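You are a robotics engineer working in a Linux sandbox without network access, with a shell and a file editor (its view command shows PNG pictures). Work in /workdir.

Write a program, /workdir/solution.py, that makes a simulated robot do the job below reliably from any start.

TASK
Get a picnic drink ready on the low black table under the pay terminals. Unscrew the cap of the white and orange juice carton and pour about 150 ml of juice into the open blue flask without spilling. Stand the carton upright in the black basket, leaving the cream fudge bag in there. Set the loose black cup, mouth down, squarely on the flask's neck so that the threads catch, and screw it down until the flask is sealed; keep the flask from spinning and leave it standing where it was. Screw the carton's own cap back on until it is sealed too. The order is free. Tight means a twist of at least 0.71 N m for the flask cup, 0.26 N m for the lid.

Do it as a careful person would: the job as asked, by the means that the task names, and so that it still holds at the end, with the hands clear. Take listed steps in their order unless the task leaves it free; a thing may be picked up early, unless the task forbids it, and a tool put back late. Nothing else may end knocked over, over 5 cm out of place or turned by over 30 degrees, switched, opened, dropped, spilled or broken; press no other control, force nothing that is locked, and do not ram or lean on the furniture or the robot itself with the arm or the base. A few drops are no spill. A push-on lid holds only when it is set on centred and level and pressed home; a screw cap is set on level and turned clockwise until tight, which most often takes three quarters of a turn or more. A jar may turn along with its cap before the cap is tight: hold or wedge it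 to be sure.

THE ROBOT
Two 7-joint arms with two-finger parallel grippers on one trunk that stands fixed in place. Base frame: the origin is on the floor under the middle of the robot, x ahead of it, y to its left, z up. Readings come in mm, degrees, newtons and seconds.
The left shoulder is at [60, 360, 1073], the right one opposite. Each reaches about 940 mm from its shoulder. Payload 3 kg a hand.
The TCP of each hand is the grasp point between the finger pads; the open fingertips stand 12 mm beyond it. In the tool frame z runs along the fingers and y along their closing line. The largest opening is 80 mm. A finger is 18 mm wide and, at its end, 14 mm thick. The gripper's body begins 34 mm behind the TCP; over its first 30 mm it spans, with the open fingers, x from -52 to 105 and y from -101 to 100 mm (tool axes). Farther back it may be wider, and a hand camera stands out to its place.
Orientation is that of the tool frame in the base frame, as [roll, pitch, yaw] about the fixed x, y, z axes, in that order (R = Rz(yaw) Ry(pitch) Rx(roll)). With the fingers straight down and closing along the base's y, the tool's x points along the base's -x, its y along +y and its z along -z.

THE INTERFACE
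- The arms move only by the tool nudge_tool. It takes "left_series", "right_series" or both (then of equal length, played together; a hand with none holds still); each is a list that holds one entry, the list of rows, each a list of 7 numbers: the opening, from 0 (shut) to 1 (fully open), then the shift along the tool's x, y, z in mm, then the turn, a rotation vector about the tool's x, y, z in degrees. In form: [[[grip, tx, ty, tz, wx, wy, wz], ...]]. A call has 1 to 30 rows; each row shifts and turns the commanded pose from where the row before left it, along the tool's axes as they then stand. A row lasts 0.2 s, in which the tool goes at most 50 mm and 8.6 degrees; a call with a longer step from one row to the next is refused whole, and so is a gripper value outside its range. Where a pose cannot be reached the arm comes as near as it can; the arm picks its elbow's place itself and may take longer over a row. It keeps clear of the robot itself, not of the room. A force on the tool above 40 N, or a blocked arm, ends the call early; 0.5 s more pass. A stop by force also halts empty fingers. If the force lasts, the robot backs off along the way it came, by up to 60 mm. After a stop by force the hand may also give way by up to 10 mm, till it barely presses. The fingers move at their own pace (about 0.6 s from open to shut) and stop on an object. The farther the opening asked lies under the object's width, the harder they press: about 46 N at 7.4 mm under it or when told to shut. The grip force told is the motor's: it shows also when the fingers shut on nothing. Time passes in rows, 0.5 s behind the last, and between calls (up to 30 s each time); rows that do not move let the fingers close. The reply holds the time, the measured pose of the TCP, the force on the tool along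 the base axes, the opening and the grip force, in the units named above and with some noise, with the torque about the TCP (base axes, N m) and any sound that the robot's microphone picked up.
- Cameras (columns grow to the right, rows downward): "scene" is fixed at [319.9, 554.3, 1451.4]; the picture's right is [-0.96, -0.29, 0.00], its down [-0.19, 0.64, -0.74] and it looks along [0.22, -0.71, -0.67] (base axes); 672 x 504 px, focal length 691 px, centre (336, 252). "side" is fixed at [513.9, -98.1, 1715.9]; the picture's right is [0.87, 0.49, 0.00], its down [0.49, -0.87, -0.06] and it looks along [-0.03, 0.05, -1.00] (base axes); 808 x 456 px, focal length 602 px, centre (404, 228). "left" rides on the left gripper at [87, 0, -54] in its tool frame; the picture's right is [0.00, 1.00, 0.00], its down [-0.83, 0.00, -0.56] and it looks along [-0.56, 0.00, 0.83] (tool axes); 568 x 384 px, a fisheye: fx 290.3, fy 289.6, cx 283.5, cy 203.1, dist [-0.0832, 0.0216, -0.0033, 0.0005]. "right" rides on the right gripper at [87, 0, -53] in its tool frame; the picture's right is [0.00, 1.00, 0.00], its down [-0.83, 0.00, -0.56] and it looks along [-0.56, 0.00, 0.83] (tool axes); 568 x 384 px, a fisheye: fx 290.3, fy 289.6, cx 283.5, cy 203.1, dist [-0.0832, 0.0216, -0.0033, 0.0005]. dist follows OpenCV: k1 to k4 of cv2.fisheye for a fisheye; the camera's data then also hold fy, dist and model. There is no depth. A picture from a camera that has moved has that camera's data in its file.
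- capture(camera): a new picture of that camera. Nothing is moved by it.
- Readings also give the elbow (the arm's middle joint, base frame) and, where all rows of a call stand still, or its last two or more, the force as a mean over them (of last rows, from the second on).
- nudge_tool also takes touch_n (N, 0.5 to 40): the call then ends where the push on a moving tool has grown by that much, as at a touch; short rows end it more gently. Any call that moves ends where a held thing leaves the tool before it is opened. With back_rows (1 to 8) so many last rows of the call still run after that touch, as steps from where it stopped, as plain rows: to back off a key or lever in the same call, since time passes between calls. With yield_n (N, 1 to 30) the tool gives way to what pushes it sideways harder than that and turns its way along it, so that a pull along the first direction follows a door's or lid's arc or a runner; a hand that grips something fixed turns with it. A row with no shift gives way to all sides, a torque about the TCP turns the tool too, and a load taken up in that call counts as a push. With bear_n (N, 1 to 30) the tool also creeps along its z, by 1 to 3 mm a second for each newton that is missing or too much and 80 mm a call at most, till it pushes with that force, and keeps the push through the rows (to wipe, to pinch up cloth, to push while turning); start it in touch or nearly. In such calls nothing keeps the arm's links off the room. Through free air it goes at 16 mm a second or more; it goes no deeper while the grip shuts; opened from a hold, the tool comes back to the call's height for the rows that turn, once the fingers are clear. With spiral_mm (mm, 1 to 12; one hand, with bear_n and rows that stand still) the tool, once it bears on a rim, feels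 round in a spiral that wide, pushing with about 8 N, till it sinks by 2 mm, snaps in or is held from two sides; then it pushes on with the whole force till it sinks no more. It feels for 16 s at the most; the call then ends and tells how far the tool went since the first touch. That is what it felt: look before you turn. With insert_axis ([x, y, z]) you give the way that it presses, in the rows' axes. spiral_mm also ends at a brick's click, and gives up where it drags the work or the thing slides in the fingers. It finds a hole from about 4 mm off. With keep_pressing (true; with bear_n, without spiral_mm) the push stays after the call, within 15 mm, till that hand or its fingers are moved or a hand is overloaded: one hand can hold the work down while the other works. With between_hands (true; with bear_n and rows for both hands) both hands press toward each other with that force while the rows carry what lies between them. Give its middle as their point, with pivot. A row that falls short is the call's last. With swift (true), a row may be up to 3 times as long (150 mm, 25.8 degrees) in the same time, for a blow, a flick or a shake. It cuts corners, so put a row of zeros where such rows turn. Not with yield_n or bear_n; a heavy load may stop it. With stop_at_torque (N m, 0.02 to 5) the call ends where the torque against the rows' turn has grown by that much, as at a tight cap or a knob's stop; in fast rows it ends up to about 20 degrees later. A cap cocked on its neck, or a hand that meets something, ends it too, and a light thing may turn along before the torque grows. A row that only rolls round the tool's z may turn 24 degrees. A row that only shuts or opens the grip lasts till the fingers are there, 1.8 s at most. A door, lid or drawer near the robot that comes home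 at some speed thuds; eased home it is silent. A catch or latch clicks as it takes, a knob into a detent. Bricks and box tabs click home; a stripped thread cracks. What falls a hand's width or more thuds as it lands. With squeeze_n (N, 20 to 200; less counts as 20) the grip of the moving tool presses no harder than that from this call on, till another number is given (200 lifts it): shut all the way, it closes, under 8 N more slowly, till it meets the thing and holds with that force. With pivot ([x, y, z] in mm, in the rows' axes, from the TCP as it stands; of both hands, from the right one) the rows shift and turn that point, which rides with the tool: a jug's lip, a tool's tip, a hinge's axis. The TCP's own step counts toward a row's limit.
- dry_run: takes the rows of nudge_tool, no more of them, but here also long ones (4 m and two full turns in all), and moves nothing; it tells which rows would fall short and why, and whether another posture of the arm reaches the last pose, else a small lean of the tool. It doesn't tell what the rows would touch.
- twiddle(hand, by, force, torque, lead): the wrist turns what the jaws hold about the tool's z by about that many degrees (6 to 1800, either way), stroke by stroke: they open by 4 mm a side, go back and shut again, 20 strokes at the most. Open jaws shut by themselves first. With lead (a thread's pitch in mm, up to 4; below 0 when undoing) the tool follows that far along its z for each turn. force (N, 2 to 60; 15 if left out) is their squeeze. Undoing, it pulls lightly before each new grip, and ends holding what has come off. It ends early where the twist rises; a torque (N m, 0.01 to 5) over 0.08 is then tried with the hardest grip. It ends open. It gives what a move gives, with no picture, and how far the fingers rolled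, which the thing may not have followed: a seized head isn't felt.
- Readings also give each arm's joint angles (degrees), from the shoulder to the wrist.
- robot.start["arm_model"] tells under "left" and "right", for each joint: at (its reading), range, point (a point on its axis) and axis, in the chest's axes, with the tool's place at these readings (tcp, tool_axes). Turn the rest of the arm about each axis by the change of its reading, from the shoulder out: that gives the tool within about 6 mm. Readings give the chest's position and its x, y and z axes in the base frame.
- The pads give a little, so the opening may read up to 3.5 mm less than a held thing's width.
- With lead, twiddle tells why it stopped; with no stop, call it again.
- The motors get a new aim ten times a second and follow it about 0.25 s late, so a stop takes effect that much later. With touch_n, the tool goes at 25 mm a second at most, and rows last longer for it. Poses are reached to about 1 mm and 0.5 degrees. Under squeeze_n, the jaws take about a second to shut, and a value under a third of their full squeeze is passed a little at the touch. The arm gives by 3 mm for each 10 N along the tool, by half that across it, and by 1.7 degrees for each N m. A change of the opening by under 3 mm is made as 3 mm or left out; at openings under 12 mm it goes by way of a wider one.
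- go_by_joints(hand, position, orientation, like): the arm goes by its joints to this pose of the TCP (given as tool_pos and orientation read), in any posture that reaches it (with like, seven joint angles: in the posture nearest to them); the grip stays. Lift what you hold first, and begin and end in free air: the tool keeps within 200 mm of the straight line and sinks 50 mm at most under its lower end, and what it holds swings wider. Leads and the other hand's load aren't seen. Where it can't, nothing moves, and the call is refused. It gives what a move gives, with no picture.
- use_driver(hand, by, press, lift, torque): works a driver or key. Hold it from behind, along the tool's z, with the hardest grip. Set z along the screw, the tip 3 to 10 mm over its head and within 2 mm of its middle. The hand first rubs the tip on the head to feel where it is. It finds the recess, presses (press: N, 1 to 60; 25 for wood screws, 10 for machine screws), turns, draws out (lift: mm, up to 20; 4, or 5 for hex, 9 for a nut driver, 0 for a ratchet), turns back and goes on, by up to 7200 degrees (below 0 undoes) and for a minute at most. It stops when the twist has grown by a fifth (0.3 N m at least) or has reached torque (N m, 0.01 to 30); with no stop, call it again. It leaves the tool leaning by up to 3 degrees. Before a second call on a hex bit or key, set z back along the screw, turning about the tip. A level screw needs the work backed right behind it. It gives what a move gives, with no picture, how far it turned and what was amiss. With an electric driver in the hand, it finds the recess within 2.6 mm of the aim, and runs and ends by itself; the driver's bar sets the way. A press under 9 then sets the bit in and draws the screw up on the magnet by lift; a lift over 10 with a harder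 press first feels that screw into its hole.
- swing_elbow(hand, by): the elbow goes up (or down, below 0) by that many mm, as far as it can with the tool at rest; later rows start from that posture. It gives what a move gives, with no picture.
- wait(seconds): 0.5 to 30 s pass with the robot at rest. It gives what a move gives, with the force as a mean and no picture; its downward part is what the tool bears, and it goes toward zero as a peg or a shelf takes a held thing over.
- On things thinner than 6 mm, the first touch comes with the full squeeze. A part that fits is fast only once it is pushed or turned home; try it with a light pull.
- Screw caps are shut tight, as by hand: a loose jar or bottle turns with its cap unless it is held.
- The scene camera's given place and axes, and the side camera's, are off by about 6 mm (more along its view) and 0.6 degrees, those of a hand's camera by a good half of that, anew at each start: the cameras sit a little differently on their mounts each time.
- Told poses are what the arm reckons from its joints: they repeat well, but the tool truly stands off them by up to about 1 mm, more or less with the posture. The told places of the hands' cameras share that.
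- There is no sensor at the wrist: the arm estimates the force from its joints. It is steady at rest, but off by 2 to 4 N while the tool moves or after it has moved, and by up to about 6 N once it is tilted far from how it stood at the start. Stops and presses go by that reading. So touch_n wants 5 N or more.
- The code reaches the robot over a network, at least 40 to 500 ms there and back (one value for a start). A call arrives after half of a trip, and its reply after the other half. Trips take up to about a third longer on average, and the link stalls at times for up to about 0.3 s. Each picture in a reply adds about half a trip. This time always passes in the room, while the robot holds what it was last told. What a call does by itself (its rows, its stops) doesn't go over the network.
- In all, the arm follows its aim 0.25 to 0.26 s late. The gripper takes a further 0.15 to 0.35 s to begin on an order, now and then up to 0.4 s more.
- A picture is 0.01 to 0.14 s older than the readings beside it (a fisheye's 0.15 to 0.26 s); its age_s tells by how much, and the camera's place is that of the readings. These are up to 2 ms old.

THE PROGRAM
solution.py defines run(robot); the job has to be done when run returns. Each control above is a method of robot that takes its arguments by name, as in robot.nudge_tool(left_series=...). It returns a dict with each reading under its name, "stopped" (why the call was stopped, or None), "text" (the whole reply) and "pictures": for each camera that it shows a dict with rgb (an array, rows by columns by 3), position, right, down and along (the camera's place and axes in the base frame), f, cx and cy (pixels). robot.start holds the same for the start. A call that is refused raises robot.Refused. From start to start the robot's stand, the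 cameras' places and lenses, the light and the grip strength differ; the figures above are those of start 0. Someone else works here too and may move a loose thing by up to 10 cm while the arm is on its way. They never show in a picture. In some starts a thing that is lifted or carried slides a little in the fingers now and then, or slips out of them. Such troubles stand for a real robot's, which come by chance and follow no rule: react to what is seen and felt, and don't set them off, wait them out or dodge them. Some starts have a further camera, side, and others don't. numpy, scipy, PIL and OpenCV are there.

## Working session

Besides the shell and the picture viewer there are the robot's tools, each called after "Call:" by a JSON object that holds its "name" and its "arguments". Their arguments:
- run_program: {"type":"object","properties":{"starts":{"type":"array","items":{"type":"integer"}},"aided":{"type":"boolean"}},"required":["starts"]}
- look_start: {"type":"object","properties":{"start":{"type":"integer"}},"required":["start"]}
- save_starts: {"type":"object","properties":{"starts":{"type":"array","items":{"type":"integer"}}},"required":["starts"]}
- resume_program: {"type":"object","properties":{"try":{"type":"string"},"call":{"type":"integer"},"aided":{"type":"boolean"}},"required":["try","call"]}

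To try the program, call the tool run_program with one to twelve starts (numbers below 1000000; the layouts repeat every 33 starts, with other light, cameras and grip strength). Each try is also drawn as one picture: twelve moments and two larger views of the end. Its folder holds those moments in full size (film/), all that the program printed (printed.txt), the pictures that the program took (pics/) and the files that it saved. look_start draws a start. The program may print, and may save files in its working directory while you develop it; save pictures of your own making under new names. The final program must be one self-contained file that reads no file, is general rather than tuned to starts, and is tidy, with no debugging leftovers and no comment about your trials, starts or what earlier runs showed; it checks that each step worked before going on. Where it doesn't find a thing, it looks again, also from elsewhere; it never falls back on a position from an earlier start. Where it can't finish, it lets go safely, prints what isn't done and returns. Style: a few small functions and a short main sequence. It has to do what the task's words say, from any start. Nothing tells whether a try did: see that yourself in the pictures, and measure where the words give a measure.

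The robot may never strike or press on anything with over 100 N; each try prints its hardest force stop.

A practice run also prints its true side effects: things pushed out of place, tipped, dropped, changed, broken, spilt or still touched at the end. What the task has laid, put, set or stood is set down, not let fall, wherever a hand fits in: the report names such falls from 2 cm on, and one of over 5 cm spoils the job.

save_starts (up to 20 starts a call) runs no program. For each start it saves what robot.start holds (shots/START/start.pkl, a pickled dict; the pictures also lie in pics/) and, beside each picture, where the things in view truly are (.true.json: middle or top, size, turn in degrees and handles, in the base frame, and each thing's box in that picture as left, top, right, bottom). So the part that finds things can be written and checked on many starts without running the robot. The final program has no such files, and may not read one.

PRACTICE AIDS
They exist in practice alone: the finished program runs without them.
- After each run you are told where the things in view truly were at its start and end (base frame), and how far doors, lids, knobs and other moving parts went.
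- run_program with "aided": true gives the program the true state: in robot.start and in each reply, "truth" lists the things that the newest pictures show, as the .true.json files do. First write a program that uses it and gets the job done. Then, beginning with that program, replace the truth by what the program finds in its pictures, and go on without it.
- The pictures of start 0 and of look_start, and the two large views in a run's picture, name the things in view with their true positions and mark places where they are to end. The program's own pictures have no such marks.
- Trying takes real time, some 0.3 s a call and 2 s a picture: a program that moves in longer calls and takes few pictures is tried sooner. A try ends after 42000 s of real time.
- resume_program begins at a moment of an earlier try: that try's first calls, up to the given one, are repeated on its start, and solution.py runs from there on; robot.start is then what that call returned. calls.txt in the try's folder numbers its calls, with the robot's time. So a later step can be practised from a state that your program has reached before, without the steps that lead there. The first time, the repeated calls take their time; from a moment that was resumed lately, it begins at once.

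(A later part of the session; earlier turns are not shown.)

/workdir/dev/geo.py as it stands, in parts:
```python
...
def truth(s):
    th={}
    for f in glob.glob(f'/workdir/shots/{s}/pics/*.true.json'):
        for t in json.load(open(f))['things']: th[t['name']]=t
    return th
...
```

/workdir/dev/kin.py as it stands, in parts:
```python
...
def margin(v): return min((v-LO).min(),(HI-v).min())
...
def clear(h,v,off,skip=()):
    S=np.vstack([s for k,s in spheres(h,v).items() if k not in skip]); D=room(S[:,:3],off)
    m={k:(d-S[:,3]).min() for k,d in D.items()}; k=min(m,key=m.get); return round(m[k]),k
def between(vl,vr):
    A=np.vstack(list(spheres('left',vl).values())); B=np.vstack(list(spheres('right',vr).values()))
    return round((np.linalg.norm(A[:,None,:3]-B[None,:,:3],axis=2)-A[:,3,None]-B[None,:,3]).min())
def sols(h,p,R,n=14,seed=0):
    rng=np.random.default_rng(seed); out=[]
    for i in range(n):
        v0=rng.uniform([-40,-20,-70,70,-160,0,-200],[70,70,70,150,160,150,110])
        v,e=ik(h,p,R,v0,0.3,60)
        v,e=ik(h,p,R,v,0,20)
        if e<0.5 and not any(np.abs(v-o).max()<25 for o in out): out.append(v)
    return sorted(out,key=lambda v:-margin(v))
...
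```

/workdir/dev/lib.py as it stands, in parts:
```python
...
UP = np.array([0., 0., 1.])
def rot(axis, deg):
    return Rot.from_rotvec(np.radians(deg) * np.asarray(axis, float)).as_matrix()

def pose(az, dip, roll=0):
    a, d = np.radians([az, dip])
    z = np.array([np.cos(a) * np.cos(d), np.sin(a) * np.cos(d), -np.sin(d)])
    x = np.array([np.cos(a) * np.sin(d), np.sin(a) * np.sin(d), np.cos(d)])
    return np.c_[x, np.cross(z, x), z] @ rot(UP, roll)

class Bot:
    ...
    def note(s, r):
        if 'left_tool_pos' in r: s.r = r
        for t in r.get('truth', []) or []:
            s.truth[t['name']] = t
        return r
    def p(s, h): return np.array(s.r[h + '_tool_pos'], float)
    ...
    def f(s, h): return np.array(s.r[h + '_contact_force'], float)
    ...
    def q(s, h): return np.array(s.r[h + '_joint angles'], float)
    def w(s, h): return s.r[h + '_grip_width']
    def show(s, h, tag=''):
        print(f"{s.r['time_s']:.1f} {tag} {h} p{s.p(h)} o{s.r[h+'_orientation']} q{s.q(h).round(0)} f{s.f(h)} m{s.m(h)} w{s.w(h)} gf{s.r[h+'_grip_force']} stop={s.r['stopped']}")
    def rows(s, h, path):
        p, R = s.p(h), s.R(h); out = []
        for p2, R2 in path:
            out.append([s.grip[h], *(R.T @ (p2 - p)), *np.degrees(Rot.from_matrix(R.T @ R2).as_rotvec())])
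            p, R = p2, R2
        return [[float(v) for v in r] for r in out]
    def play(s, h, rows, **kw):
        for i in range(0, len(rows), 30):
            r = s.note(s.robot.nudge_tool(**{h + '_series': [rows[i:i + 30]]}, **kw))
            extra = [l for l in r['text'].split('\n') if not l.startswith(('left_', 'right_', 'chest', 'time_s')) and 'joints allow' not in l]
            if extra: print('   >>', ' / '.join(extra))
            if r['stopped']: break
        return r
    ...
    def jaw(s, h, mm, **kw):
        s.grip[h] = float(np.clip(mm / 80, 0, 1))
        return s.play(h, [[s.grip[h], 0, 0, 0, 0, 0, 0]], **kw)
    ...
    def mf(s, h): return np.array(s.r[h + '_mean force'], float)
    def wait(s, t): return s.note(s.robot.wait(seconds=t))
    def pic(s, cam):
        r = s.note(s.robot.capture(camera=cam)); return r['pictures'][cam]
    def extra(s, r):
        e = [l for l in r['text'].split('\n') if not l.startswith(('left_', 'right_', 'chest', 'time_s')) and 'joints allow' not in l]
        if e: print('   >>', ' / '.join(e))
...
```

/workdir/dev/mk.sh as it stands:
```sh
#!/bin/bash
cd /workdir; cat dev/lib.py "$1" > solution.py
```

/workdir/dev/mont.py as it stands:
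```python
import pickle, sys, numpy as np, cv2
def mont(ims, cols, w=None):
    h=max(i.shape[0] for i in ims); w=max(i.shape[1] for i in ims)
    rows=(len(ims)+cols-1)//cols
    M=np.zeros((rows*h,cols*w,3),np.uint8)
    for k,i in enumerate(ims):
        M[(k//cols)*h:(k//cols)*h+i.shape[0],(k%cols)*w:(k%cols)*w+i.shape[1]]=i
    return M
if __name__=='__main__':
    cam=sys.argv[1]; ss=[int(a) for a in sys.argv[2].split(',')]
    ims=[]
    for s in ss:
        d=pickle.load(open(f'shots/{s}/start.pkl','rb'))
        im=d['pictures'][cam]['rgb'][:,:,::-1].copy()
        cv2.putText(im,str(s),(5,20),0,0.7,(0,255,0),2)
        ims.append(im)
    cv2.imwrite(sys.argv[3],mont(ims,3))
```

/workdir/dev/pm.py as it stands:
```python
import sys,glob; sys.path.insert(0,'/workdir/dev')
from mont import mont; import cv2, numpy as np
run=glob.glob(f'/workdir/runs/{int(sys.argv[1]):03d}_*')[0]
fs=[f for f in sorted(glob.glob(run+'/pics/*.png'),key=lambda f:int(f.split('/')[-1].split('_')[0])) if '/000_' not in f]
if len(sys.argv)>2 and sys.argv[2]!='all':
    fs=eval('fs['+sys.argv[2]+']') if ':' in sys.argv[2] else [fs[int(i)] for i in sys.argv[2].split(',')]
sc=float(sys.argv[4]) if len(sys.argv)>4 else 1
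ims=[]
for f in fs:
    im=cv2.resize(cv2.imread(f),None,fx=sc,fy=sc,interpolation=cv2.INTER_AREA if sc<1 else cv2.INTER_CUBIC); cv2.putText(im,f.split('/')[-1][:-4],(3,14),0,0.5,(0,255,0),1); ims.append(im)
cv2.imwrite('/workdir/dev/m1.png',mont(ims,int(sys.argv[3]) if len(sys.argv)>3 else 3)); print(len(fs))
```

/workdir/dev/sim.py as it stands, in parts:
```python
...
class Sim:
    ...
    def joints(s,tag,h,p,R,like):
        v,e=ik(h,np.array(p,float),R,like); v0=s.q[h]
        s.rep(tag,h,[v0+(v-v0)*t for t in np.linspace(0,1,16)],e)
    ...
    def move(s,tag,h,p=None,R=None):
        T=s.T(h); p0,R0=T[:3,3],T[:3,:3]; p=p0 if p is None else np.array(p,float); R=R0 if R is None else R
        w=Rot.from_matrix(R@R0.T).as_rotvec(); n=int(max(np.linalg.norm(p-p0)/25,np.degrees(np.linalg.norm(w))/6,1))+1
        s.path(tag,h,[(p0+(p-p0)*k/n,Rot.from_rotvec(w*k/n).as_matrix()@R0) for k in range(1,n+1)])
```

```bash
cd /workdir/dev; cat > s5.py <<'E'
from sim import *
for off in (0,100):
    o=np.array([0,off,0]); F=np.array([619,-195,0.])+o
    s=Sim(off,quiet=True)
    L={}
    for dip in (15,25):
      s.q['left']=np.array([0,26,-5,135,85,94,18.])
      s.joints('e','left',F+[0,100,850],pose(-90,dip),s.q['left']); s.move('on','left',F+[0,0,800])
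      for az in (-60,-70,-80,-90,-100,-110,-120,-130):
        s.move('s','left',None,pose(az,dip)); L[dip,az]=s.q['left'].copy()
        if off==0 or True: print(off,dip,az,s.q['left'],clear('left',s.q['left'],off),round(margin(s.q['left'])))
    for az in (-10,0,10,20,30,40,50,60):
        R=pose(az,0)
        for v in sols('right',F+[0,0,660]-7*R[:,2],R,10)[:3]:
            print(off,'R',az,v,round(margin(v)),clear('right',v,off),[between(L[25,a],v) for a in (-70,-90,-110,-120)],[between(L[15,a],v) for a in (-70,-90,-110,-120)])
E
python3 s5.py
```

```text
0 15 -60 [ 32.  57.  13.  85. 150.  35.   9.] (68, 'termL') 14
0 15 -70 [ 30.  58.  14.  84. 132.  38.  19.] (67, 'termL') 32
0 15 -80 [ 29.  59.  13.  83. 116.  43.  30.] (66, 'termL') 40
0 15 -90 [ 29.  61.  11.  79. 102.  50.  38.] (65, 'termL') 38
0 15 -100 [29. 64.  8. 73. 91. 59. 44.] (63, 'termL') 35
0 15 -110 [30. 70.  5. 63. 82. 68. 50.] (58, 'termL') 29
0 15 -120 [30. 79.  3. 46. 75. 79. 57.] (54, 'termL') 20
0 15 -130 [20. 99. 67. 19.  3. 87. 72.] (35, 'termL') 0
0 25 -60 [ 37.  56.   9.  80. 145.  22.  19.] (61, 'termL') 19
0 25 -70 [ 33.  57.  13.  81. 124.  26.  30.] (61, 'termL') 40
0 25 -80 [ 32.  57.  13.  82. 107.  32.  39.] (60, 'termL') 42
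0 25 -90 [31. 59. 10. 79. 94. 41. 46.] (60, 'termL') 40
0 25 -100 [31. 61.  7. 74. 83. 51. 51.] (58, 'termL') 38
0 25 -110 [31. 66.  5. 66. 75. 61. 55.] (56, 'termL') 33
0 25 -120 [31. 73.  3. 52. 67. 72. 59.] (54, 'termL') 26
0 25 -130 [18. 97. 61. 26.  0. 81. 74.] (50, 'wall') 2
0 R -10 [  23.   65.    6.  116. -145.   94.   -4.] 19 (26, 'table') [10, 24, 23, 25] [26, 25, 24, 26]
0 R -10 [-37.  95.  42. 117. 157. 100. -51.] 4 (26, 'table') [31, 24, 23, 25] [27, 25, 24, 26]
0 R 0 [  37.   65.   -8.  118. -147.   88.    8.] 17 (26, 'table') [-1, 23, 25, 29] [17, 23, 26, 29]
0 R 0 [-36.  88.  38. 119. 154.  93. -45.] 10 (26, 'table') [27, 23, 25, 29] [27, 23, 26, 29]
0 R 10 [  51.   70.  -21.  119. -149.   86.   20.] 15 (26, 'table') [-5, 23, 29, 33] [9, 24, 29, 34]
0 R 10 [-31.  79.  33. 119. 152.  87. -36.] 12 (26, 'table') [24, 23, 29, 33] [25, 24, 29, 34]
0 R 20 [-22.  72.  24. 119. 149.  85. -24.] 15 (26, 'table') [23, 25, 33, 39] [23, 26, 34, 39]
0 R 20 [  61.   77.  -30.  119. -152.   87.   32.] 12 (26, 'table') [-2, 25, 33, 39] [11, 26, 34, 39]
0 R 30 [ -8.  66.  12. 118. 147.  87. -11.] 17 (26, 'table') [23, 29, 39, 45] [24, 29, 39, 45]
0 R 30 [  67.   85.  -37.  119. -154.   91.   42.] 10 (26, 'table') [17, 29, 39, 45] [24, 29, 39, 45]
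0 R 40 [  3.  65.   1. 116. 143.  90.  -1.] 21 (32, 'table') [25, 33, 45, 51] [26, 34, 45, 51]
0 R 40 [  70.   92.  -41.  118. -157.   98.   49.] 7 (32, 'table') [25, 33, 45, 51] [26, 34, 45, 51]
0 R 50 [  9.  66.  -7. 113. 136.  94.   6.] 28 (43, 'table') [29, 39, 51, 57] [29, 39, 51, 57]
0 R 50 [  69.   98.  -45.  115. -160.  106.   53.] 1 (43, 'table') [29, 39, 51, 57] [29, 39, 51, 57]
0 R 60 [ 13.  68. -13. 108. 129.  97.  11.] 31 (55, 'table') [33, 45, 57, 63] [34, 45, 57, 63]
100 15 -60 [ 24.  48.  11. 103. 145.  45.  10.] (68, 'termL') 19
100 15 -70 [ 23.  49.  11. 101. 129.  48.  18.] (67, 'termL') 35
100 15 -80 [ 22.  50.  10.  98. 114.  52.  26.] (66, 'termL') 49
100 15 -90 [ 22.  53.   8.  94. 102.  58.  32.] (65, 'termL') 46
100 15 -100 [22. 56.  5. 88. 91. 65. 37.] (63, 'termL') 43
100 15 -110 [22. 60.  4. 80. 81. 74. 42.] (58, 'termL') 39
100 15 -120 [23. 66.  2. 69. 73. 83. 45.] (54, 'termL') 33
100 15 -130 [23. 75.  1. 52. 67. 93. 50.] (36, 'wall') 24
100 25 -60 [ 29.  46.   8. 100. 141.  32.  17.] (61, 'termL') 23
100 25 -70 [ 26.  47.  10.  99. 124.  36.  26.] (61, 'termL') 40
100 25 -80 [ 25.  48.   9.  98. 108.  41.  33.] (60, 'termL') 51
100 25 -90 [25. 50.  7. 95. 96. 49. 39.] (60, 'termL') 49
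100 25 -100 [25. 53.  5. 90. 85. 57. 43.] (58, 'termL') 46
100 25 -110 [25. 56.  3. 83. 75. 65. 45.] (56, 'termL') 43
100 25 -120 [24. 61.  2. 73. 67. 75. 48.] (54, 'termL') 38
100 25 -130 [24. 68.  1. 60. 60. 85. 50.] (42, 'wall') 31
100 R -10 [  25.   69.   13.  107. -141.   94.  -13.] 23 (26, 'table') [31, 24, 23, 25] [26, 25, 24, 26]
100 R -10 [ 92.  93. -49. 102. -86.  40.   7.] 6 (26, 'table') [31, 24, 23, 25] [27, 25, 24, 26]
100 R -10 [-23.  99.  47. 109. 164. 104. -53.] 0 (26, 'table') [31, 24, 23, 25] [26, 25, 24, 26]
100 R 0 [  34.   66.    3.  110. -145.   88.   -4.] 19 (26, 'table') [27, 23, 25, 29] [27, 23, 26, 29]
100 R 0 [-26.  95.  44. 111. 158.  95. -51.] 4 (26, 'table') [27, 23, 25, 29] [27, 23, 26, 29]
100 R 10 [  48.   67.  -12.  112. -147.   83.    8.] 17 (26, 'table') [24, 23, 29, 33] [25, 24, 29, 34]
100 R 10 [-25.  88.  40. 113. 155.  88. -44.] 9 (11, 'termR') [24, 23, 29, 33] [25, 24, 29, 34]
100 R 20 [  61.   72.  -24.  113. -150.   80.   21.] 14 (26, 'table') [23, 25, 33, 39] [23, 26, 34, 39]
100 R 20 [-19.  80.  34. 113. 153.  82. -34.] 11 (4, 'termR') [23, 25, 33, 39] [23, 26, 34, 39]
100 R 30 [-11.  73.  25. 113. 150.  80. -23.] 14 (18, 'termR') [23, 29, 39, 45] [24, 29, 39, 45]
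100 R 30 [  69.   79.  -33.  113. -153.   82.   33.] 11 (26, 'table') [23, 29, 39, 45] [24, 29, 39, 45]
100 R 40 [  2.  67.  13. 112. 147.  83.  -9.] 17 (32, 'table') [25, 33, 45, 51] [26, 34, 45, 51]
100 R 40 [  75.   87.  -39.  113. -156.   87.   43.] 8 (32, 'table') [25, 33, 45, 51] [26, 34, 45, 51]
100 R 50 [ 12.  66.   2. 110. 143.  86.   1.] 21 (43, 'table') [29, 39, 51, 57] [29, 39, 51, 57]
100 R 50 [  76.   94.  -44.  111. -159.   95.   50.] 5 (43, 'table') [29, 39, 51, 57] [29, 39, 51, 57]
100 R 60 [ 18.  68.  -6. 106. 135.  89.   8.] 29 (55, 'table') [33, 45, 57, 63] [34, 45, 57, 63]
100 R 60 [  74.   99.  -47.  109. -163.  104.   53.] 0 (54, 'table') [33, 45, 57, 63] [34, 45, 57, 63]
```

```bash
cd /workdir; cat > dev/e6.py <<'E'

def xy(b, n): return np.r_[b.truth[n]['centre'][:2], 0.]
def see(b, cam, tag=''):
    old = {k: v.get('centre') for k, v in b.truth.items()}
    b.pic(cam)
    for k, v in b.truth.items():
        if 'centre' in v and 'terminal' not in k and old.get(k) != v['centre']:
            print('   T', tag, k, old.get(k), '->', v['centre'], v.get('yaw'), v.get('tilt'))

def run(robot):
    b = Bot(robot); L, Rr = 'left', 'right'
    b.move(Rr, [400, -250, 1000]); b.move(L, [420, 300, 1000]); see(b, L); see(b, Rr)
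    C = xy(b, 'juice carton'); F = xy(b, 'vacuum flask')
    b.joints(Rr, [470, -80, 900], pose(0, 0), [72, 20, -19, 150, -124, 78, -6]); b.show(Rr)
    b.move(Rr, C + [-80, 0, 860]); see(b, Rr); C = xy(b, 'juice carton')
    b.move(Rr, C + [-70, 0, 770]); see(b, Rr); C = xy(b, 'juice carton'); b.show(Rr)
    b.move(Rr, C + [-40, 0, 720], mm=15); b.move(Rr, C + [-4, 0, 700], mm=10); b.show(Rr)
    b.jaw(Rr, 0, squeeze_n=28); b.wait(1); b.show(Rr, 'held'); see(b, Rr); C = xy(b, 'lid')
    Rc = pose(30, 90)
    b.move(L, C + [0, 0, 900], Rc); b.jaw(L, 42); see(b, L); b.show(L)
    b.move(L, C + [0, 0, 792], mm=15); b.show(L); see(b, L); see(b, Rr)
    b.jaw(L, 0); b.wait(0.6); b.show(L, 'cap'); b.show(Rr)
    for i in range(4):
        r = b.note(robot.twiddle(hand=L, by=-360, force=30, lead=-3)); b.extra(r); b.show(L, 'twiddle')
        if r['stopped'] and 'come off' in r['stopped']: break
    b.grip[L] = 0; see(b, Rr)
    hc = b.p(L)[2]
    b.move(L, b.p(L) + [0, 0, 25], mm=10); b.show(L); see(b, Rr); see(b, L)
    b.move(L, C + [-30, 100, 930])
    Rl = pose(-15, 0); lip = F + [0, -10, 850]
    def at(t):
        Rt = Rl @ rot(UP, -t)
        return lip - 89 * Rt[:, 0] - 4 * Rt[:, 2] + max(0, 60 - t) * 2.5 * Rl[:, 1], Rt
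    b.wait(1); b.show(Rr, 'before lift')
    b.move(Rr, C + [-4, 0, 715], mm=5); b.wait(1); b.show(Rr, 'lift'); see(b, Rr)
    b.move(Rr, C + [-4, 0, 790]); b.move(Rr, F + [-120, 100, 790]); b.move(Rr, F + [-120, -130, 790], Rl); b.show(Rr); see(b, Rr)
    b.move(Rr, *at(0)); b.show(Rr)
    b.move(L, C + [0, 0, 700], Rc); see(b, L); b.move(L, C + [0, 0, 580]); b.show(L)
    b.move(L, C + [0, 0, 555], mm=2, touch_n=6); b.show(L, 'cap down'); zc = b.p(L)[2]
    b.jaw(L, 42); b.move(L, C + [0, 0, 680]); see(b, L); b.move(L, C + [0, 0, 900]); b.jaw(L, 80); qtop = b.q(L)
    R = pose(-100, 0)
    b.joints(L, C + [-10, 20, 900], R, [8, 35, -2, 117, 87, 93, 27]); b.show(L); see(b, L); F = xy(b, 'vacuum flask')
    b.move(L, F + [0, 0, 780] - 80 * R[:, 2]); see(b, L); F = xy(b, 'vacuum flask')
    b.move(L, F + [0, 0, 780] - 3 * R[:, 2], mm=12); see(b, L)
    b.jaw(L, 0, squeeze_n=40); b.wait(1); b.show(L, 'neck')
    b.move(L, b.p(L) + [0, 0, 6], mm=3); b.wait(1); b.show(L, 'neck lifted'); see(b, L)
    lip = xy(b, 'vacuum flask') + [0, 0, 855] + 10 * Rl[:, 1]
    b.move(Rr, *at(0))
    for t0 in range(0, 60, 15):
        b.play(Rr, b.rows(Rr, [at(t) for t in range(t0 + 3, t0 + 16, 3)])); print(t0, b.f(L))
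    see(b, L); see(b, Rr)
    w0 = []
    for t in range(61, 66):
        b.move(Rr, *at(t)); w0.append(b.f(L)[2])
    print(w0); w0 = np.mean(w0[-3:]); k = 0
    for t in range(66, 115):
        b.move(Rr, *at(t)); g = (w0 - b.f(L)[2]) / 0.0102
        print(f"{b.r['time_s']:.1f} t{t} ml {g:.0f} fl {b.f(L)} fr {b.f(Rr)} w {b.w(Rr)}")
        if g > 15:
            see(b, L)
            if k % 2 == 0: see(b, Rr)
            k += 1
            for i in range(3):
                b.wait(0.5); g = (w0 - b.f(L)[2]) / 0.0102; print(f"   {b.r['time_s']:.1f} ml {g:.0f} mean {(w0 - b.mf(L)[2]) / 0.0102:.0f}")
                if g > 135: break
        if g > 135: break
    b.play(Rr, b.rows(Rr, [at(u) for u in np.arange(t - 4, 59, -4)]))
    for i in range(3):
        b.wait(1); print(f"   {b.r['time_s']:.1f} ml {(w0 - b.f(L)[2]) / 0.0102:.0f}")
    see(b, L); see(b, Rr)
    b.play(Rr, b.rows(Rr, [at(u) for u in np.arange(57, -1, -3)])); b.show(Rr); b.show(L)
    b.move(L, b.p(L) - [0, 0, 6], mm=3); b.jaw(L, 80); b.move(L, b.p(L) - 80 * R[:, 2]); b.move(L, C + [-10, 20, 900]); see(b, L)
E
dev/mk.sh dev/e6.py
```

```text
(no output)
```

Call:
{"name": "run_program", "arguments": {"starts": [0], "aided": true}}

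```text
start 0: the program ran to its end; ended at 219 s after 138 calls; force stops 0; side effects: open juice is still touched; picture: runs/008_start0/film.png
truly, at the start (base frame, mm): juice carton middle [570.0, 80.0, 672.0], turned 180.0 degrees; vacuum flask middle [619.0, -195.0, 682.0], turned 180.0 degrees; black plastic basket top [693.0, 6.0, 558.0], turned -101.0 degrees; left terminal finish key middle [616.0, -261.0, 1010.0], slid to -0.0 (shut 0.0, open 3.0); left terminal remove key middle [625.0, -233.0, 1010.0], slid to -0.0 (shut 0.0, open 3.0); left terminal cancel key middle [634.0, -206.0, 1010.0], slid to -0.0 (shut 0.0, open 3.0); lid middle [570.0, 80.0, 787.0], turned 180.0 degrees; right terminal cancel key middle [531.0, -519.0, 1010.0], slid to -0.0 (shut 0.0, open 3.0); right terminal remove key middle [521.0, -547.0, 1010.0], slid to -0.0 (shut 0.0, open 3.0)
truly, at the end (base frame, mm): juice carton middle [578.0, -348.0, 735.0], turned 165.0 degrees; vacuum flask middle [620.0, -188.0, 682.0], turned 180.0 degrees; black plastic basket top [692.0, 6.0, 558.0], turned -100.0 degrees; left terminal finish key middle [616.0, -261.0, 1010.0], slid to -0.0 (shut 0.0, open 3.0); flask cup middle [517.0, -150.0, 589.0], turned 180.0 degrees; left terminal remove key middle [625.0, -233.0, 1010.0], slid to -0.0 (shut 0.0, open 3.0); left terminal cancel key middle [634.0, -206.0, 1010.0], slid to -0.0 (shut 0.0, open 3.0); right terminal cancel key middle [531.0, -519.0, 1010.0], slid to -0.0 (shut 0.0, open 3.0); lid middle [570.0, 83.0, 561.0], turned -70.0 degrees; fudge bag middle [681.0, -71.0, 604.0], turned -98.0 degrees; black plastic basket middle [692.0, 6.0, 598.0], turned -104.0 degrees; laminated offer sheet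 middle [612.0, -45.0, 555.0], turned -101.0 degrees; bin ring lid middle [567.0, -455.0, 340.0], turned 180.0 degrees
truly, parts that move: left terminal finish key slides from 0 (shut) to 3 (open) mm: -0 at the start, -0 to -0 on the way, -0 at the end; left terminal remove key slides from 0 (shut) to 3 (open) mm: -0 at the start, -0 to -0 on the way, -0 at the end; left terminal cancel key slides from 0 (shut) to 3 (open) mm: -0 at the start, -0 to -0 on the way, -0 at the end; right terminal cancel key slides from 0 (shut) to 3 (open) mm: -0 at the start, -0 to -0 on the way, -0 at the end; right terminal remove key slides from 0 (shut) to 3 (open) mm: -0 at the start, -0 to -0 on the way, -0 at the end; right terminal finish key slides from 0 (shut) to 3 (open) mm: -0 at the start, -0 to -0 on the way, -0 at the end
[-1.1  0.7 -4.8] w 65.5
168.8 t84 ml -549 fl [ 1.3  3.9 -5.3] fr [-1.2  1.3 -5. ] w 65.5
169.8 t85 ml -539 fl [ 1.2  3.9 -5.4] fr [-1.4  1.5 -4.5] w 65.5
170.7 t86 ml -549 fl [ 1.2  3.9 -5.3] fr [-1.9  1.5 -4.5] w 65.5
171.7 t87 ml -529 fl [ 1.4  4.  -5.5] fr [-2.2  1.1 -3.9] w 65.5
172.7 t88 ml -490 fl [ 1.8  4.  -5.9] fr [-1.6  1.2 -4.7] w 65.5
173.8 t89 ml -510 fl [ 1.7  4.  -5.7] fr [-1.7  1.  -5.9] w 65.5
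174.8 t90 ml -520 fl [ 1.9  4.2 -5.6] fr [-1.7  0.7 -5.5] w 65.5
175.8 t91 ml -520 fl [ 1.9  4.1 -5.6] fr [-1.5  1.3 -4.3] w 65.5
176.8 t92 ml -520 fl [ 1.9  4.1 -5.6] fr [-1.4  1.2 -4.5] w 65.5
177.7 t93 ml -578 fl [ 1.5  4.1 -5. ] fr [-1.7  0.2 -3.6] w 65.5
178.7 t94 ml -549 fl [ 1.5  4.  -5.3] fr [-1.6 -0.1 -3.7] w 65.5
179.7 t95 ml -549 fl [ 1.5  4.1 -5.3] fr [-1.1  0.5 -3.6] w 65.5
180.6 t96 ml -529 fl [ 1.5  4.  -5.5] fr [-0.9 -0.3 -3.1] w 65.5
181.6 t97 ml -500 fl [ 1.6  4.  -5.8] fr [-1.   0.2 -3.2] w 65.5
182.6 t98 ml -490 fl [ 1.6  3.9 -5.9] fr [-1.3  0.  -3.8] w 65.5
183.6 t99 ml -461 fl [ 1.7  4.1 -6.2] fr [-1.3 -0.6 -2.9] w 65.5
184.5 t100 ml -451 fl [ 1.9  4.  -6.3] fr [-1.1 -0.1 -2.8] w 65.5
185.5 t101 ml -441 fl [ 1.7  3.9 -6.4] fr [-1.   1.  -2.4] w 65.5
186.4 t102 ml -382 fl [ 1.2  4.6 -7. ] fr [-1.   1.  -1.7] w 65.5
187.4 t103 ml -343 fl [ 1.2  4.5 -7.4] fr [-0.9  1.2 -1.8] w 65.5
188.4 t104 ml -324 fl [ 1.3  3.8 -7.6] fr [-1.4  1.9 -1.6] w 65.5
189.3 t105 ml -324 fl [ 1.2  3.8 -7.6] fr [-1.2  1.7 -1.5] w 65.5
190.3 t106 ml -294 fl [ 1.3  4.1 -7.9] fr [-2.5  2.  -1.5] w 65.5
191.3 t107 ml -275 fl [ 1.2  3.9 -8.1] fr [-2.3  1.9 -1.8] w 65.4
192.2 t108 ml -275 fl [ 1.2  3.8 -8.1] fr [-2.9  1.3 -0.9] w 65.4
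193.2 t109 ml -294 fl [ 1.4  3.6 -7.9] fr [-2.9  1.  -1.6] w 65.4
194.2 t110 ml -255 fl [ 1.6  3.6 -8.3] fr [-1.8  0.1 -0.9] w 65.4
195.2 t111 ml -245 fl [ 1.5  3.6 -8.4] fr [-1.4  0.4 -0.8] w 65.4
196.1 t112 ml -176 fl [ 1.4  3.2 -9.1] fr [-1.9 -0.2 -0.5] w 65.4
197.2 t113 ml -176 fl [ 1.5  3.5 -9.1] fr [-2.   0.1  0.5] w 65.4
198.1 t114 ml -186 fl [ 1.3  3.4 -9. ] fr [-1.6  0.5  0.3] w 65.4
   203.3 ml 0
   205.0 ml -10
   206.8 ml -10
212.3  right p[ 574.5 -348.2  766.2] o[79.8, -89.4, 85.3] q[  52.   52.  -29.  139. -136.   79.   21.] f[-1.5  1.  -2. ] m[ 0.3  -0.1  -0.29] w65.4 gf24.9 stop=None
212.3  left p[ 619.9 -192.4  785.4] o[-47.8, -90.0, 127.8] q[ 27.  72.   9.  67. 100.  72.  38.] f[ 2.6  4.5 -8.2] m[-0.08  0.13  0.09] w54.9 gf36.7 stop=None
   T  juice carton [578.0, -349.0, 735.0] -> [578.0, -348.0, 735.0] 165.0 0
```

```bash
cd /workdir; head -c 9000 runs/008_start0/printed.txt; python3 dev/pm.py 8 all 5 0.55
```

```text
8.2  right p[470.1 -79.6 900. ] o[47.4, -90.0, 132.5] q[  69.   19.  -16.  150. -124.   79.   -7.] f[-1.2  0.8  0.7] m[ 0.33 -0.15 -0.27] w80.0 gf0.1 stop=None
11.7  right p[500.5  80.2 770.3] o[-29.2, -89.8, -150.8] q[  70.   52.   -9.  112. -114.   77.  -11.] f[-1.7  0.7 -0.1] m[ 0.29 -0.27 -0.23] w80.0 gf0.1 stop=None
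15.5  right p[566.4  80.6 699.4] o[140.3, -90.0, 39.7] q[  64.   67.  -10.   96. -117.   73.  -11.] f[-2.3  2.2  1.2] m[ 0.23  0.12 -0.26] w80.0 gf0.0 stop=None
18.9 held right p[566.3  79.4 699.5] o[132.1, -90.0, 47.9] q[  64.   67.  -10.   96. -117.   73.  -11.] f[-2.2  1.3  1.2] m[ 0.27  0.18 -0.24] w65.5 gf25.2 stop=None
25.9  left p[570.8  81.6 900.8] o[179.9, -0.1, 30.2] q[  25.   19.    4.  120.   -2.   40. -120.] f[-0.7  0.6 -2.5] m[-0.12 -0.09  0.04] w42.0 gf0.0 stop=None
28.7  left p[570.3  81.4 792.1] o[179.9, -0.1, 30.2] q[  27.   32.    2.  120.   -2.   28. -120.] f[ 0.   0.5 -2.4] m[ 0.01 -0.15 -0.02] w42.0 gf0.0 stop=None
32.5 cap left p[570.3  81.3 792.3] o[179.9, -0.2, 30.2] q[  27.   32.    2.  120.   -2.   28. -120.] f[ 0.1 -1.8 -1. ] m[ 0.11 -0.21  0.02] w26.1 gf45.8 stop=None
32.5  right p[566.1  79.8 699.5] o[-46.2, -90.0, -133.8] q[  64.   67.  -10.   96. -117.   73.  -11.] f[-2.6  4.3  0. ] m[ 0.39  0.1  -0.46] w65.5 gf25.6 stop=None
   >> fingers rolled: -360.0 / strokes: 4 / stopped: it has come off its thread and is still held
63.1 twiddle left p[570.   80.6 800.7] o[-179.8, -0.3, -150.0] q[ 52.  34. -22. 119.  24.  32.  42.] f[ 1.2 -0.2 -2.5] m[-0.12  0.03 -0.02] w26.3 gf26.8 stop=it has come off its thread and is still held
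64.9  left p[569.6  80.2 826.2] o[-179.8, -0.3, -150.0] q[ 53.  30. -24. 120.  22.  34.  44.] f[-0.1 -0.8 -2.7] m[ 0.16 -0.16 -0.08] w26.0 gf44.7 stop=None
   T  lid [570.0, 80.0, 820.0] -> [570.0, 81.0, 820.0] -178.0 0
69.4 before lift right p[566.5  79.6 699.5] o[-62.5, -89.9, -117.5] q[  64.   67.  -10.   96. -117.   73.  -11.] f[-2.   0.7 -0.8] m[ 0.35 -0.14 -0.27] w65.5 gf25.3 stop=None
72.7 lift right p[566.2  81.2 714.9] o[-48.3, -90.0, -131.7] q[  65.   64.  -11.   98. -117.   73.  -11.] f[-1.   1.2 -3.9] m[ 0.31 -0.2  -0.42] w65.5 gf26.0 stop=None
78.7  right p[ 499.5 -325.   788.5] o[57.7, -89.7, 107.1] q[  59.   45.  -26.  151. -128.   83.   21.] f[-1.3  1.4 -4.2] m[ 0.28 -0.06 -0.45] w65.5 gf25.3 stop=None
   T  juice carton [503.0, -326.0, 761.0] -> [503.0, -325.0, 761.0] 165.0 0
80.5  right p[ 576.5 -348.2  760.6] o[-163.1, -89.7, -31.6] q[  51.   53.  -29.  138. -136.   78.   22.] f[-2.4  1.4 -4. ] m[ 0.28 -0.03 -0.28] w65.4 gf24.4 stop=None
   >> left hand out of reach, approached as far as the arm can: row 17 (row 17: joint 7 at its end (1 is at the shoulder); short by 9.0 mm and 7.0 degrees)
   T  juice carton [580.0, -349.0, 729.0] -> [580.0, -348.0, 729.0] 165.0 0
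   T  lid [558.0, 119.0, 785.0] -> [558.0, 120.0, 785.0] -69.0 0
   >> left hand out of reach, approached as far as the arm can: row 1 (row 1: joint 7 at its end (1 is at the shoulder); short by 6.0 mm and 0.0 degrees)
86.0  left p[559.9 116.  766.9] o[179.9, -0.3, -40.8] q[ 95.  80. -73. 117.  89.  70. 119.] f[-0.4  0.1  0.4] m[ 0.19 -0.07 -0.01] w26.0 gf44.4 stop=None
   >> stopped in row 14 (left hand): the force on the tool changed by as much as was asked; the commanded pose now lies on the row's line, as far along as the tool got
110.0 cap down left p[569.3  83.3 586.7] o[178.9, -2.4, -42.4] q[ 76.  82. -45.  98.  90.  45. 118.] f[ 1.5 -0.9 -0.4] m[-0.08 -0.11  0.22] w26.0 gf44.6 stop=stopped in row 14 (left hand): the force on the tool changed by as much as was asked; the commanded pose now lies on the row's line, as far along as the tool got
   >> left hand out of reach, approached as far as the arm can: row 3 (row 3: joint 7 at its end (1 is at the shoulder); short by 21.0 mm and 0.0 degrees)
   >> left hand out of reach, approached as far as the arm can: row 1 (row 1: joint 7 at its end (1 is at the shoulder); short by 4.0 mm and 0.0 degrees)
118.8  left p[560.  101.5 900.1] o[-174.0, -89.9, -106.2] q[  9.  35.  -3. 117.  87.  94.  27.] f[ 2.3  2.9 -1.1] m[-0.17 -0.07 -0.18] w80.0 gf0.1 stop=None
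128.4 neck left p[ 619.4 -192.6  780. ] o[141.4, -90.0, -61.4] q[ 27.  73.   8.  66. 100.  72.  38.] f[ 2.1  4.5 -0.1] m[ 0.03 -0.06 -0.01] w54.9 gf36.7 stop=None
131.3 neck lifted left p[ 619.3 -192.   786.2] o[139.6, -90.0, -59.6] q[ 27.  72.   9.  67. 100.  72.  38.] f[ 1.3  4.6 -5.2] m[-0.18  0.05  0.05] w54.9 gf36.2 stop=None
0 [ 1.5  3.8 -5.2]
15 [ 1.   3.2 -6.1]
30 [ 1.1  3.2 -6.1]
45 [ 2.2  9.6 -8.6]
[np.float64(-9.3), np.float64(-9.7), np.float64(-10.8), np.float64(-11.4), np.float64(-10.5)]
146.7 t66 ml 49 fl [  1.2   6.8 -11.4] fr [-0.7 -0.6  3. ] w 65.4
   T  vacuum flask [619.0, -194.0, 686.0] -> [619.0, -191.0, 686.0] -180.0 1
   148.7 ml 98 mean 101
   149.9 ml 98 mean 99
   151.2 ml 98 mean 96
152.2 t67 ml 10 fl [  1.2   7.2 -11. ] fr [-0.7 -1.2  2.5] w 65.4
153.2 t68 ml -137 fl [ 1.1  7.5 -9.5] fr [-0.8 -1.4  1.4] w 65.4
154.1 t69 ml -314 fl [ 1.6  5.2 -7.7] fr [0.1 0.1 1.3] w 65.4
155.1 t70 ml -451 fl [ 2.1  5.  -6.3] fr [-0.2  0.2 -1. ] w 65.5
156.1 t71 ml -627 fl [ 1.7  3.8 -4.5] fr [-1.1  0.7 -2.8] w 65.5
157.0 t72 ml -608 fl [ 1.1  3.9 -4.7] fr [-0.1  0.8 -2.4] w 65.5
158.0 t73 ml -588 fl [ 1.3  3.8 -4.9] fr [-0.6  1.1 -1.9] w 65.5
159.0 t74 ml -608 fl [ 1.2  3.8 -4.7] fr [-0.5  1.6 -2.5] w 65.5
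160.0 t75 ml -608 fl [ 1.1  4.4 -4.7] fr [-0.9  1.  -2.8] w 65.5
161.0 t76 ml -578 fl [ 1.2  3.7 -5. ] fr [-1.1  1.  -3. ] w 65.5
162.0 t77 ml -549 fl [ 1.3  4.  -5.3] fr [-1.3  0.7 -2.3] w 65.5
163.0 t78 ml -549 fl [ 1.2  4.  -5.3] fr [-1.4  1.  -3.2] w 65.5
164.0 t79 ml -549 fl [ 1.3  3.9 -5.3] fr [-1.9  1.2 -3.8] w 65.5
164.9 t80 ml -549 fl [ 1.3  3.9 -5.3] fr [-1.7 -0.1 -4.3] w 65.5
165.9 t81 ml -549 fl [ 1.3  3.9 -5.3] fr [-1.9 -0.1 -4.3] w 65.5
166.8 t82 ml -549 fl [ 1.2  3.8 -5.3] fr [-1.8  0.4 -5. ] w 65.5
167.8 t83 ml -549 fl [ 1.2  3.9 -5.3] fr [-1.1  0.7 -4.8] w 65.5
168.8 t84 ml -549 fl [ 1.3  3.9 -5.3] fr [-1.2  1.3 -5. ] w 65.5
169.8 t85 ml -539 fl [ 1.2  3.9 -5.4] fr [-1.4  1.5 -4.5] w 65.5
170.7 t86 ml -549 fl [ 1.2  3.9 -5.3] fr [-1.9  1.5 -4.5] w 65.5
171.7 t87 ml -529 fl [ 1.4  4.  -5.5] fr [-2.2  1.1 -3.9] w 65.5
172.7 t88 ml -490 fl [ 1.8  4.  -5.9] fr [-1.6  1.2 -4.7] w 65.5
173.8 t89 ml -510 fl [ 1.7  4.  -5.7] fr [-1.7  1.  -5.9] w 65.5
174.8 t90 ml -520 fl [ 1.9  4.2 -5.6] fr [-1.7  0.7 -5.5] w 65.5
175.8 t91 ml -520 fl [ 1.9  4.1 -5.6] fr [-1.5  1.3 -4.3] w 65.5
176.8 t92 ml -520 fl [ 1.9  4.1 -5.6] fr [-1.4  1.2 -4.5] w 65.5
177.7 t93 ml -578 fl [ 1.5  4.1 -5. ] fr [-1.7  0.2 -3.6] w 65.5
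178.7 t94 ml -549 fl [ 1.5  4.  -5.3] fr [-1.6 -0.1 -3.7] w 65.5
179.7 t95 ml -549 fl [ 1.5  4.1 -5.3] fr [-1.1  0.5 -3.6] w 65.5
180.6 t96 ml -529 fl [ 1.5  4.  -5.5] fr [-0.9 -0.3 -3.1] w 65.5
181.6 t97 ml -500 fl [ 1.6  4.  -5.8] fr [-1.   0.2 -3.2] w 65.5
182.6 t98 ml -490 fl [ 1.6  3.9 -5.9] fr [-1.3  0.  -3.8] w 65.5
183.6 t99 ml -461 fl [ 1.7  4.1 -6.2] fr [-1.3 -0.6 -2.9] w 65.5
184.5 t100 ml -451 fl [ 1.9  4.  -6.3] fr [-1.1 -0.1 -2.8] w 65.5
185.5 t101 ml -441 fl [ 1.7  3.9 -6.4] fr [-1.   1.  -2.4] w 65.5
186.4 t102 ml -382 fl [ 1.2  4.6 -7. ] fr [-1.   1.  -1.7] w 65.5
187.4 t103 ml -343 fl [ 1.2  4.5 -7.4] fr [-0.9  1.2 -1.8] w 65.5
188.4 t104 ml -324 fl [ 1.3  3.8 -7.6] fr [-1.4  1.9 -1.6] w 65.5
189.3 t105 ml -324 fl [ 1.2  3.8 -7.6] fr [-1.2  1.7 -1.5] w 65.5
190.3 t106 ml -294 fl [ 1.3  4.1 -7.9] fr [-2.5  2.  -1.5] w 65.5
191.3 t107 ml -275 fl [ 1.2  3.9 -8.1] fr [-2.3  1.9 -1.8] w 65.4
192.2 t108 ml -275 fl [ 1.2  3.8 -8.1] fr [-2.9  1.3 -0.9] w 65.4
193.2 t109 ml -294 fl [ 1.4  3.6 -7.9] fr [-2.9  1.  -1.6] w 65.4
194.2 t110 ml -255 fl [ 1.6  3.6 -8.3] fr [-1.8  0.1 -0.9] w 65.4
195.2 t111 ml -245 fl [ 1.5  3.6 -8.4] fr [-1.4  0.4 -0.8] w 65.4
196.1 t112 ml -176 fl [ 1.4  3.2 -9.1] fr [-1.9 -0.2 -0.5] w 65.4
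197.2 t113 ml -176 fl [ 1.5  3.5 -9.1] fr [-2.   0.1  0.5] w 65.4
198.1 t114 ml -186 fl [ 1.3  3.4 -9. ] fr [-1.6  0.5  0.3] w 65.4
   203.3 ml 0
   205.0 ml -10
   206.8 ml -10
212.3  right p[ 574.5 -348.2  766.2] o[79.8, -89.4, 85.3] q[  52.   52.  -29.  139. -136.   79.   21.] f[-1.5  1.  -2. ] m[ 0.3  -0.1  -0.29] w65.4 gf24.9 stop=None
212.3  left p[ 619.9 -192.4  785.4] o[-47.8, -90.0, 127.8] q[ 27.  72.   9.  67. 100.  72.  38.] f[ 2.6  4.5 -8.2] m[-0.08  0.13  0.09] w54.9 gf36.7 stop=None
   T  juice carton [578.0, -349.0, 735.0] -> [578.0, -348.0, 735.0] 165.0 0
26
```

View /workdir/dev/m1.png

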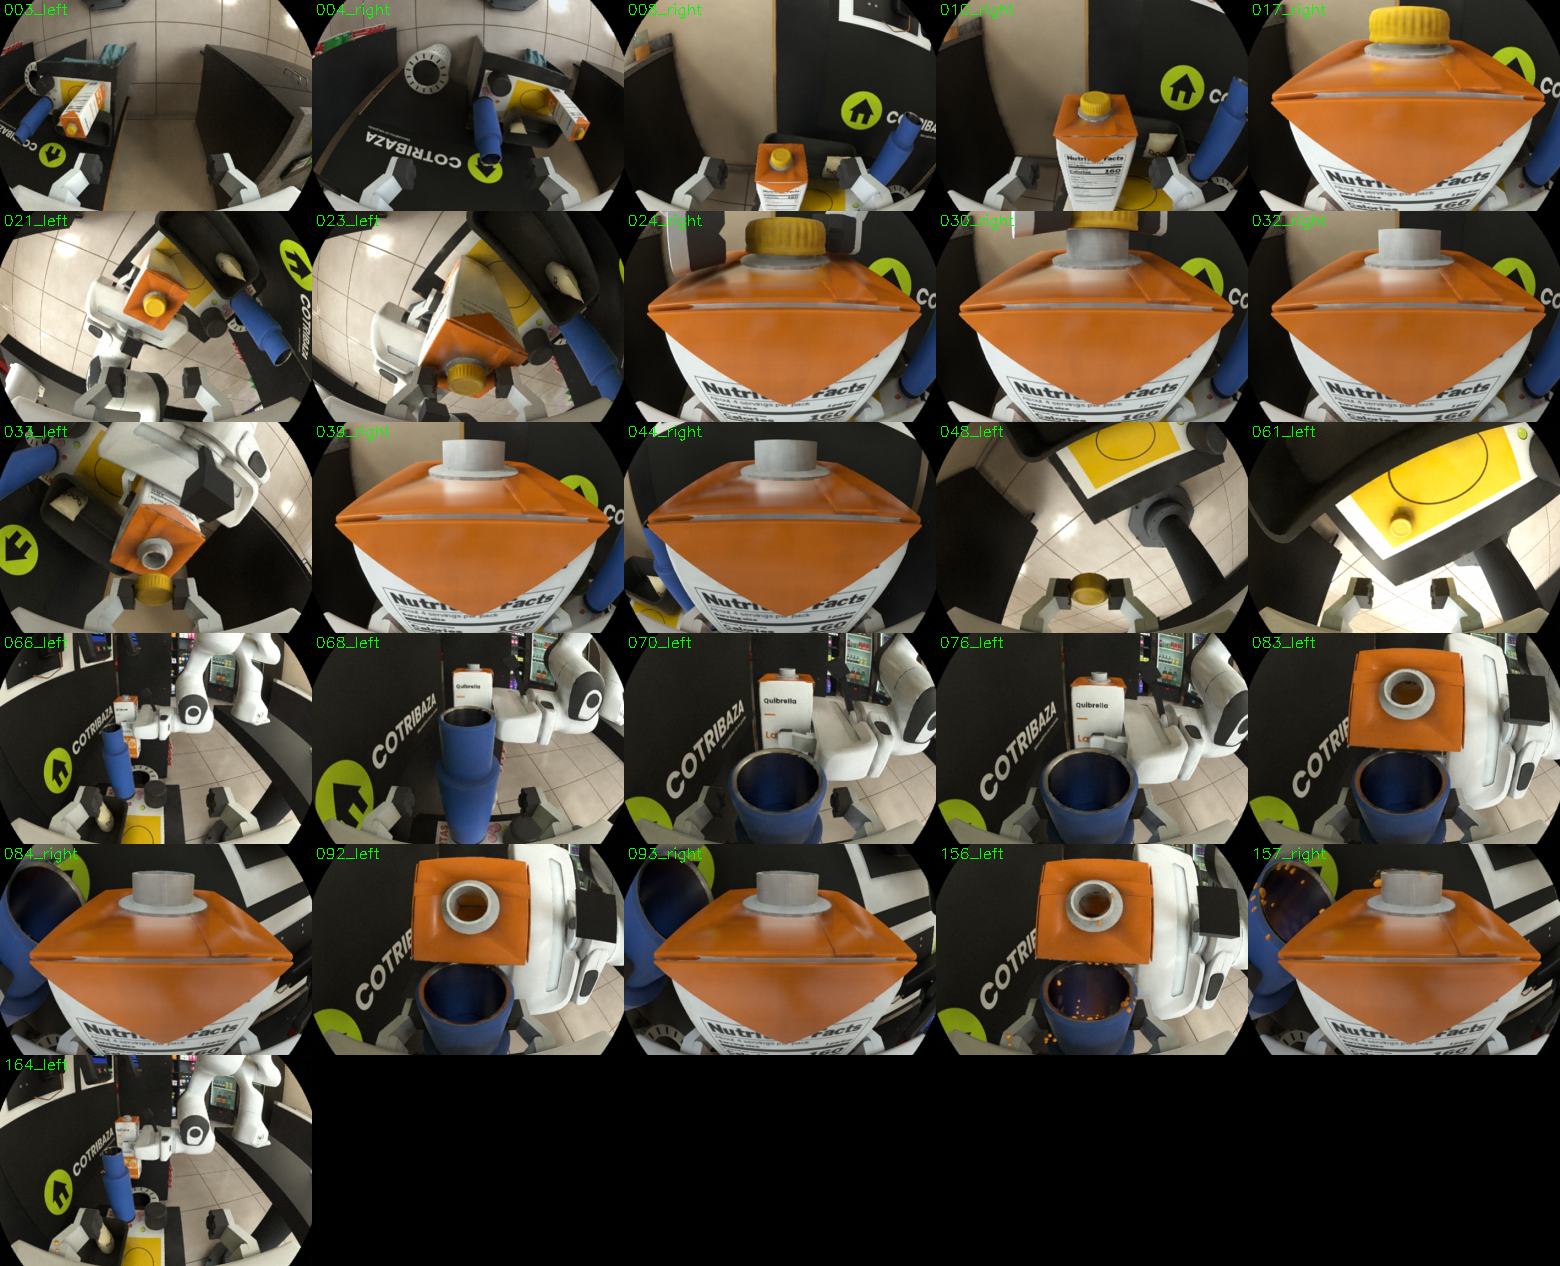

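View /workdir/runs/008_start0/film.png

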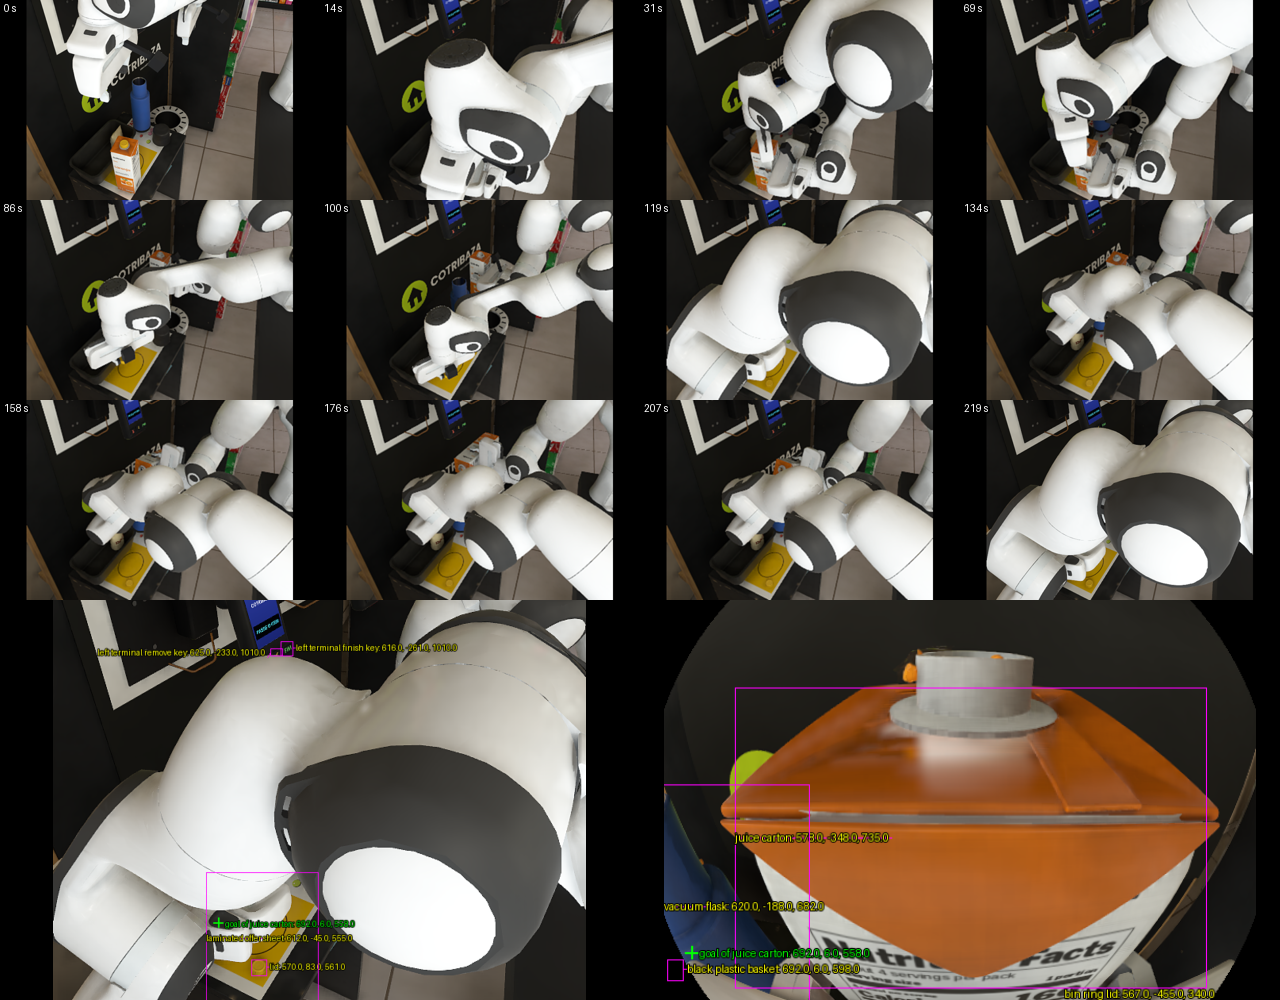

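```bash
cd /workdir; python3 dev/pm.py 8 21,23,24,25 2 1.35; ls runs/008_start0 runs/008_start0/film; sed -n 1,400p runs/008_start0/calls.txt | cut -c1-150 | sed -n '55,100p'
```

```text
4
runs/008_start0:
calls.txt
film
film.png
pics
printed.txt
solution.py

runs/008_start0/film:
00_0s.png
01_14s.png
02_31s.png
03_69s.png
04_86s.png
05_100s.png
06_119s.png
07_134s.png
08_158s.png
09_176s.png
10_207s.png
11_219s.png
55 124.5 s capture
56 126.6 s nudge_tool
57 128.4 s wait
58 129.6 s nudge_tool
59 131.3 s wait
60 131.6 s capture
61 132.7 s nudge_tool
62 134.5 s nudge_tool
63 136.3 s nudge_tool
64 138.3 s nudge_tool
65 140.0 s nudge_tool
66 140.3 s capture
67 140.7 s capture
68 141.9 s nudge_tool
69 142.8 s nudge_tool
70 143.8 s nudge_tool
71 144.7 s nudge_tool
72 145.7 s nudge_tool
73 146.7 s nudge_tool
74 146.9 s capture
75 147.3 s capture
76 148.7 s wait
77 149.9 s wait
78 151.2 s wait
79 152.2 s nudge_tool
80 153.2 s nudge_tool
81 154.1 s nudge_tool
82 155.1 s nudge_tool
83 156.1 s nudge_tool
84 157.0 s nudge_tool
85 158.0 s nudge_tool
86 159.0 s nudge_tool
87 160.0 s nudge_tool
88 161.0 s nudge_tool
89 162.0 s nudge_tool
90 163.0 s nudge_tool
91 164.0 s nudge_tool
92 164.9 s nudge_tool
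93 165.9 s nudge_tool
94 166.8 s nudge_tool
95 167.8 s nudge_tool
96 168.8 s nudge_tool
97 169.8 s nudge_tool
98 170.7 s nudge_tool
99 171.7 s nudge_tool
100 172.7 s nudge_tool
```

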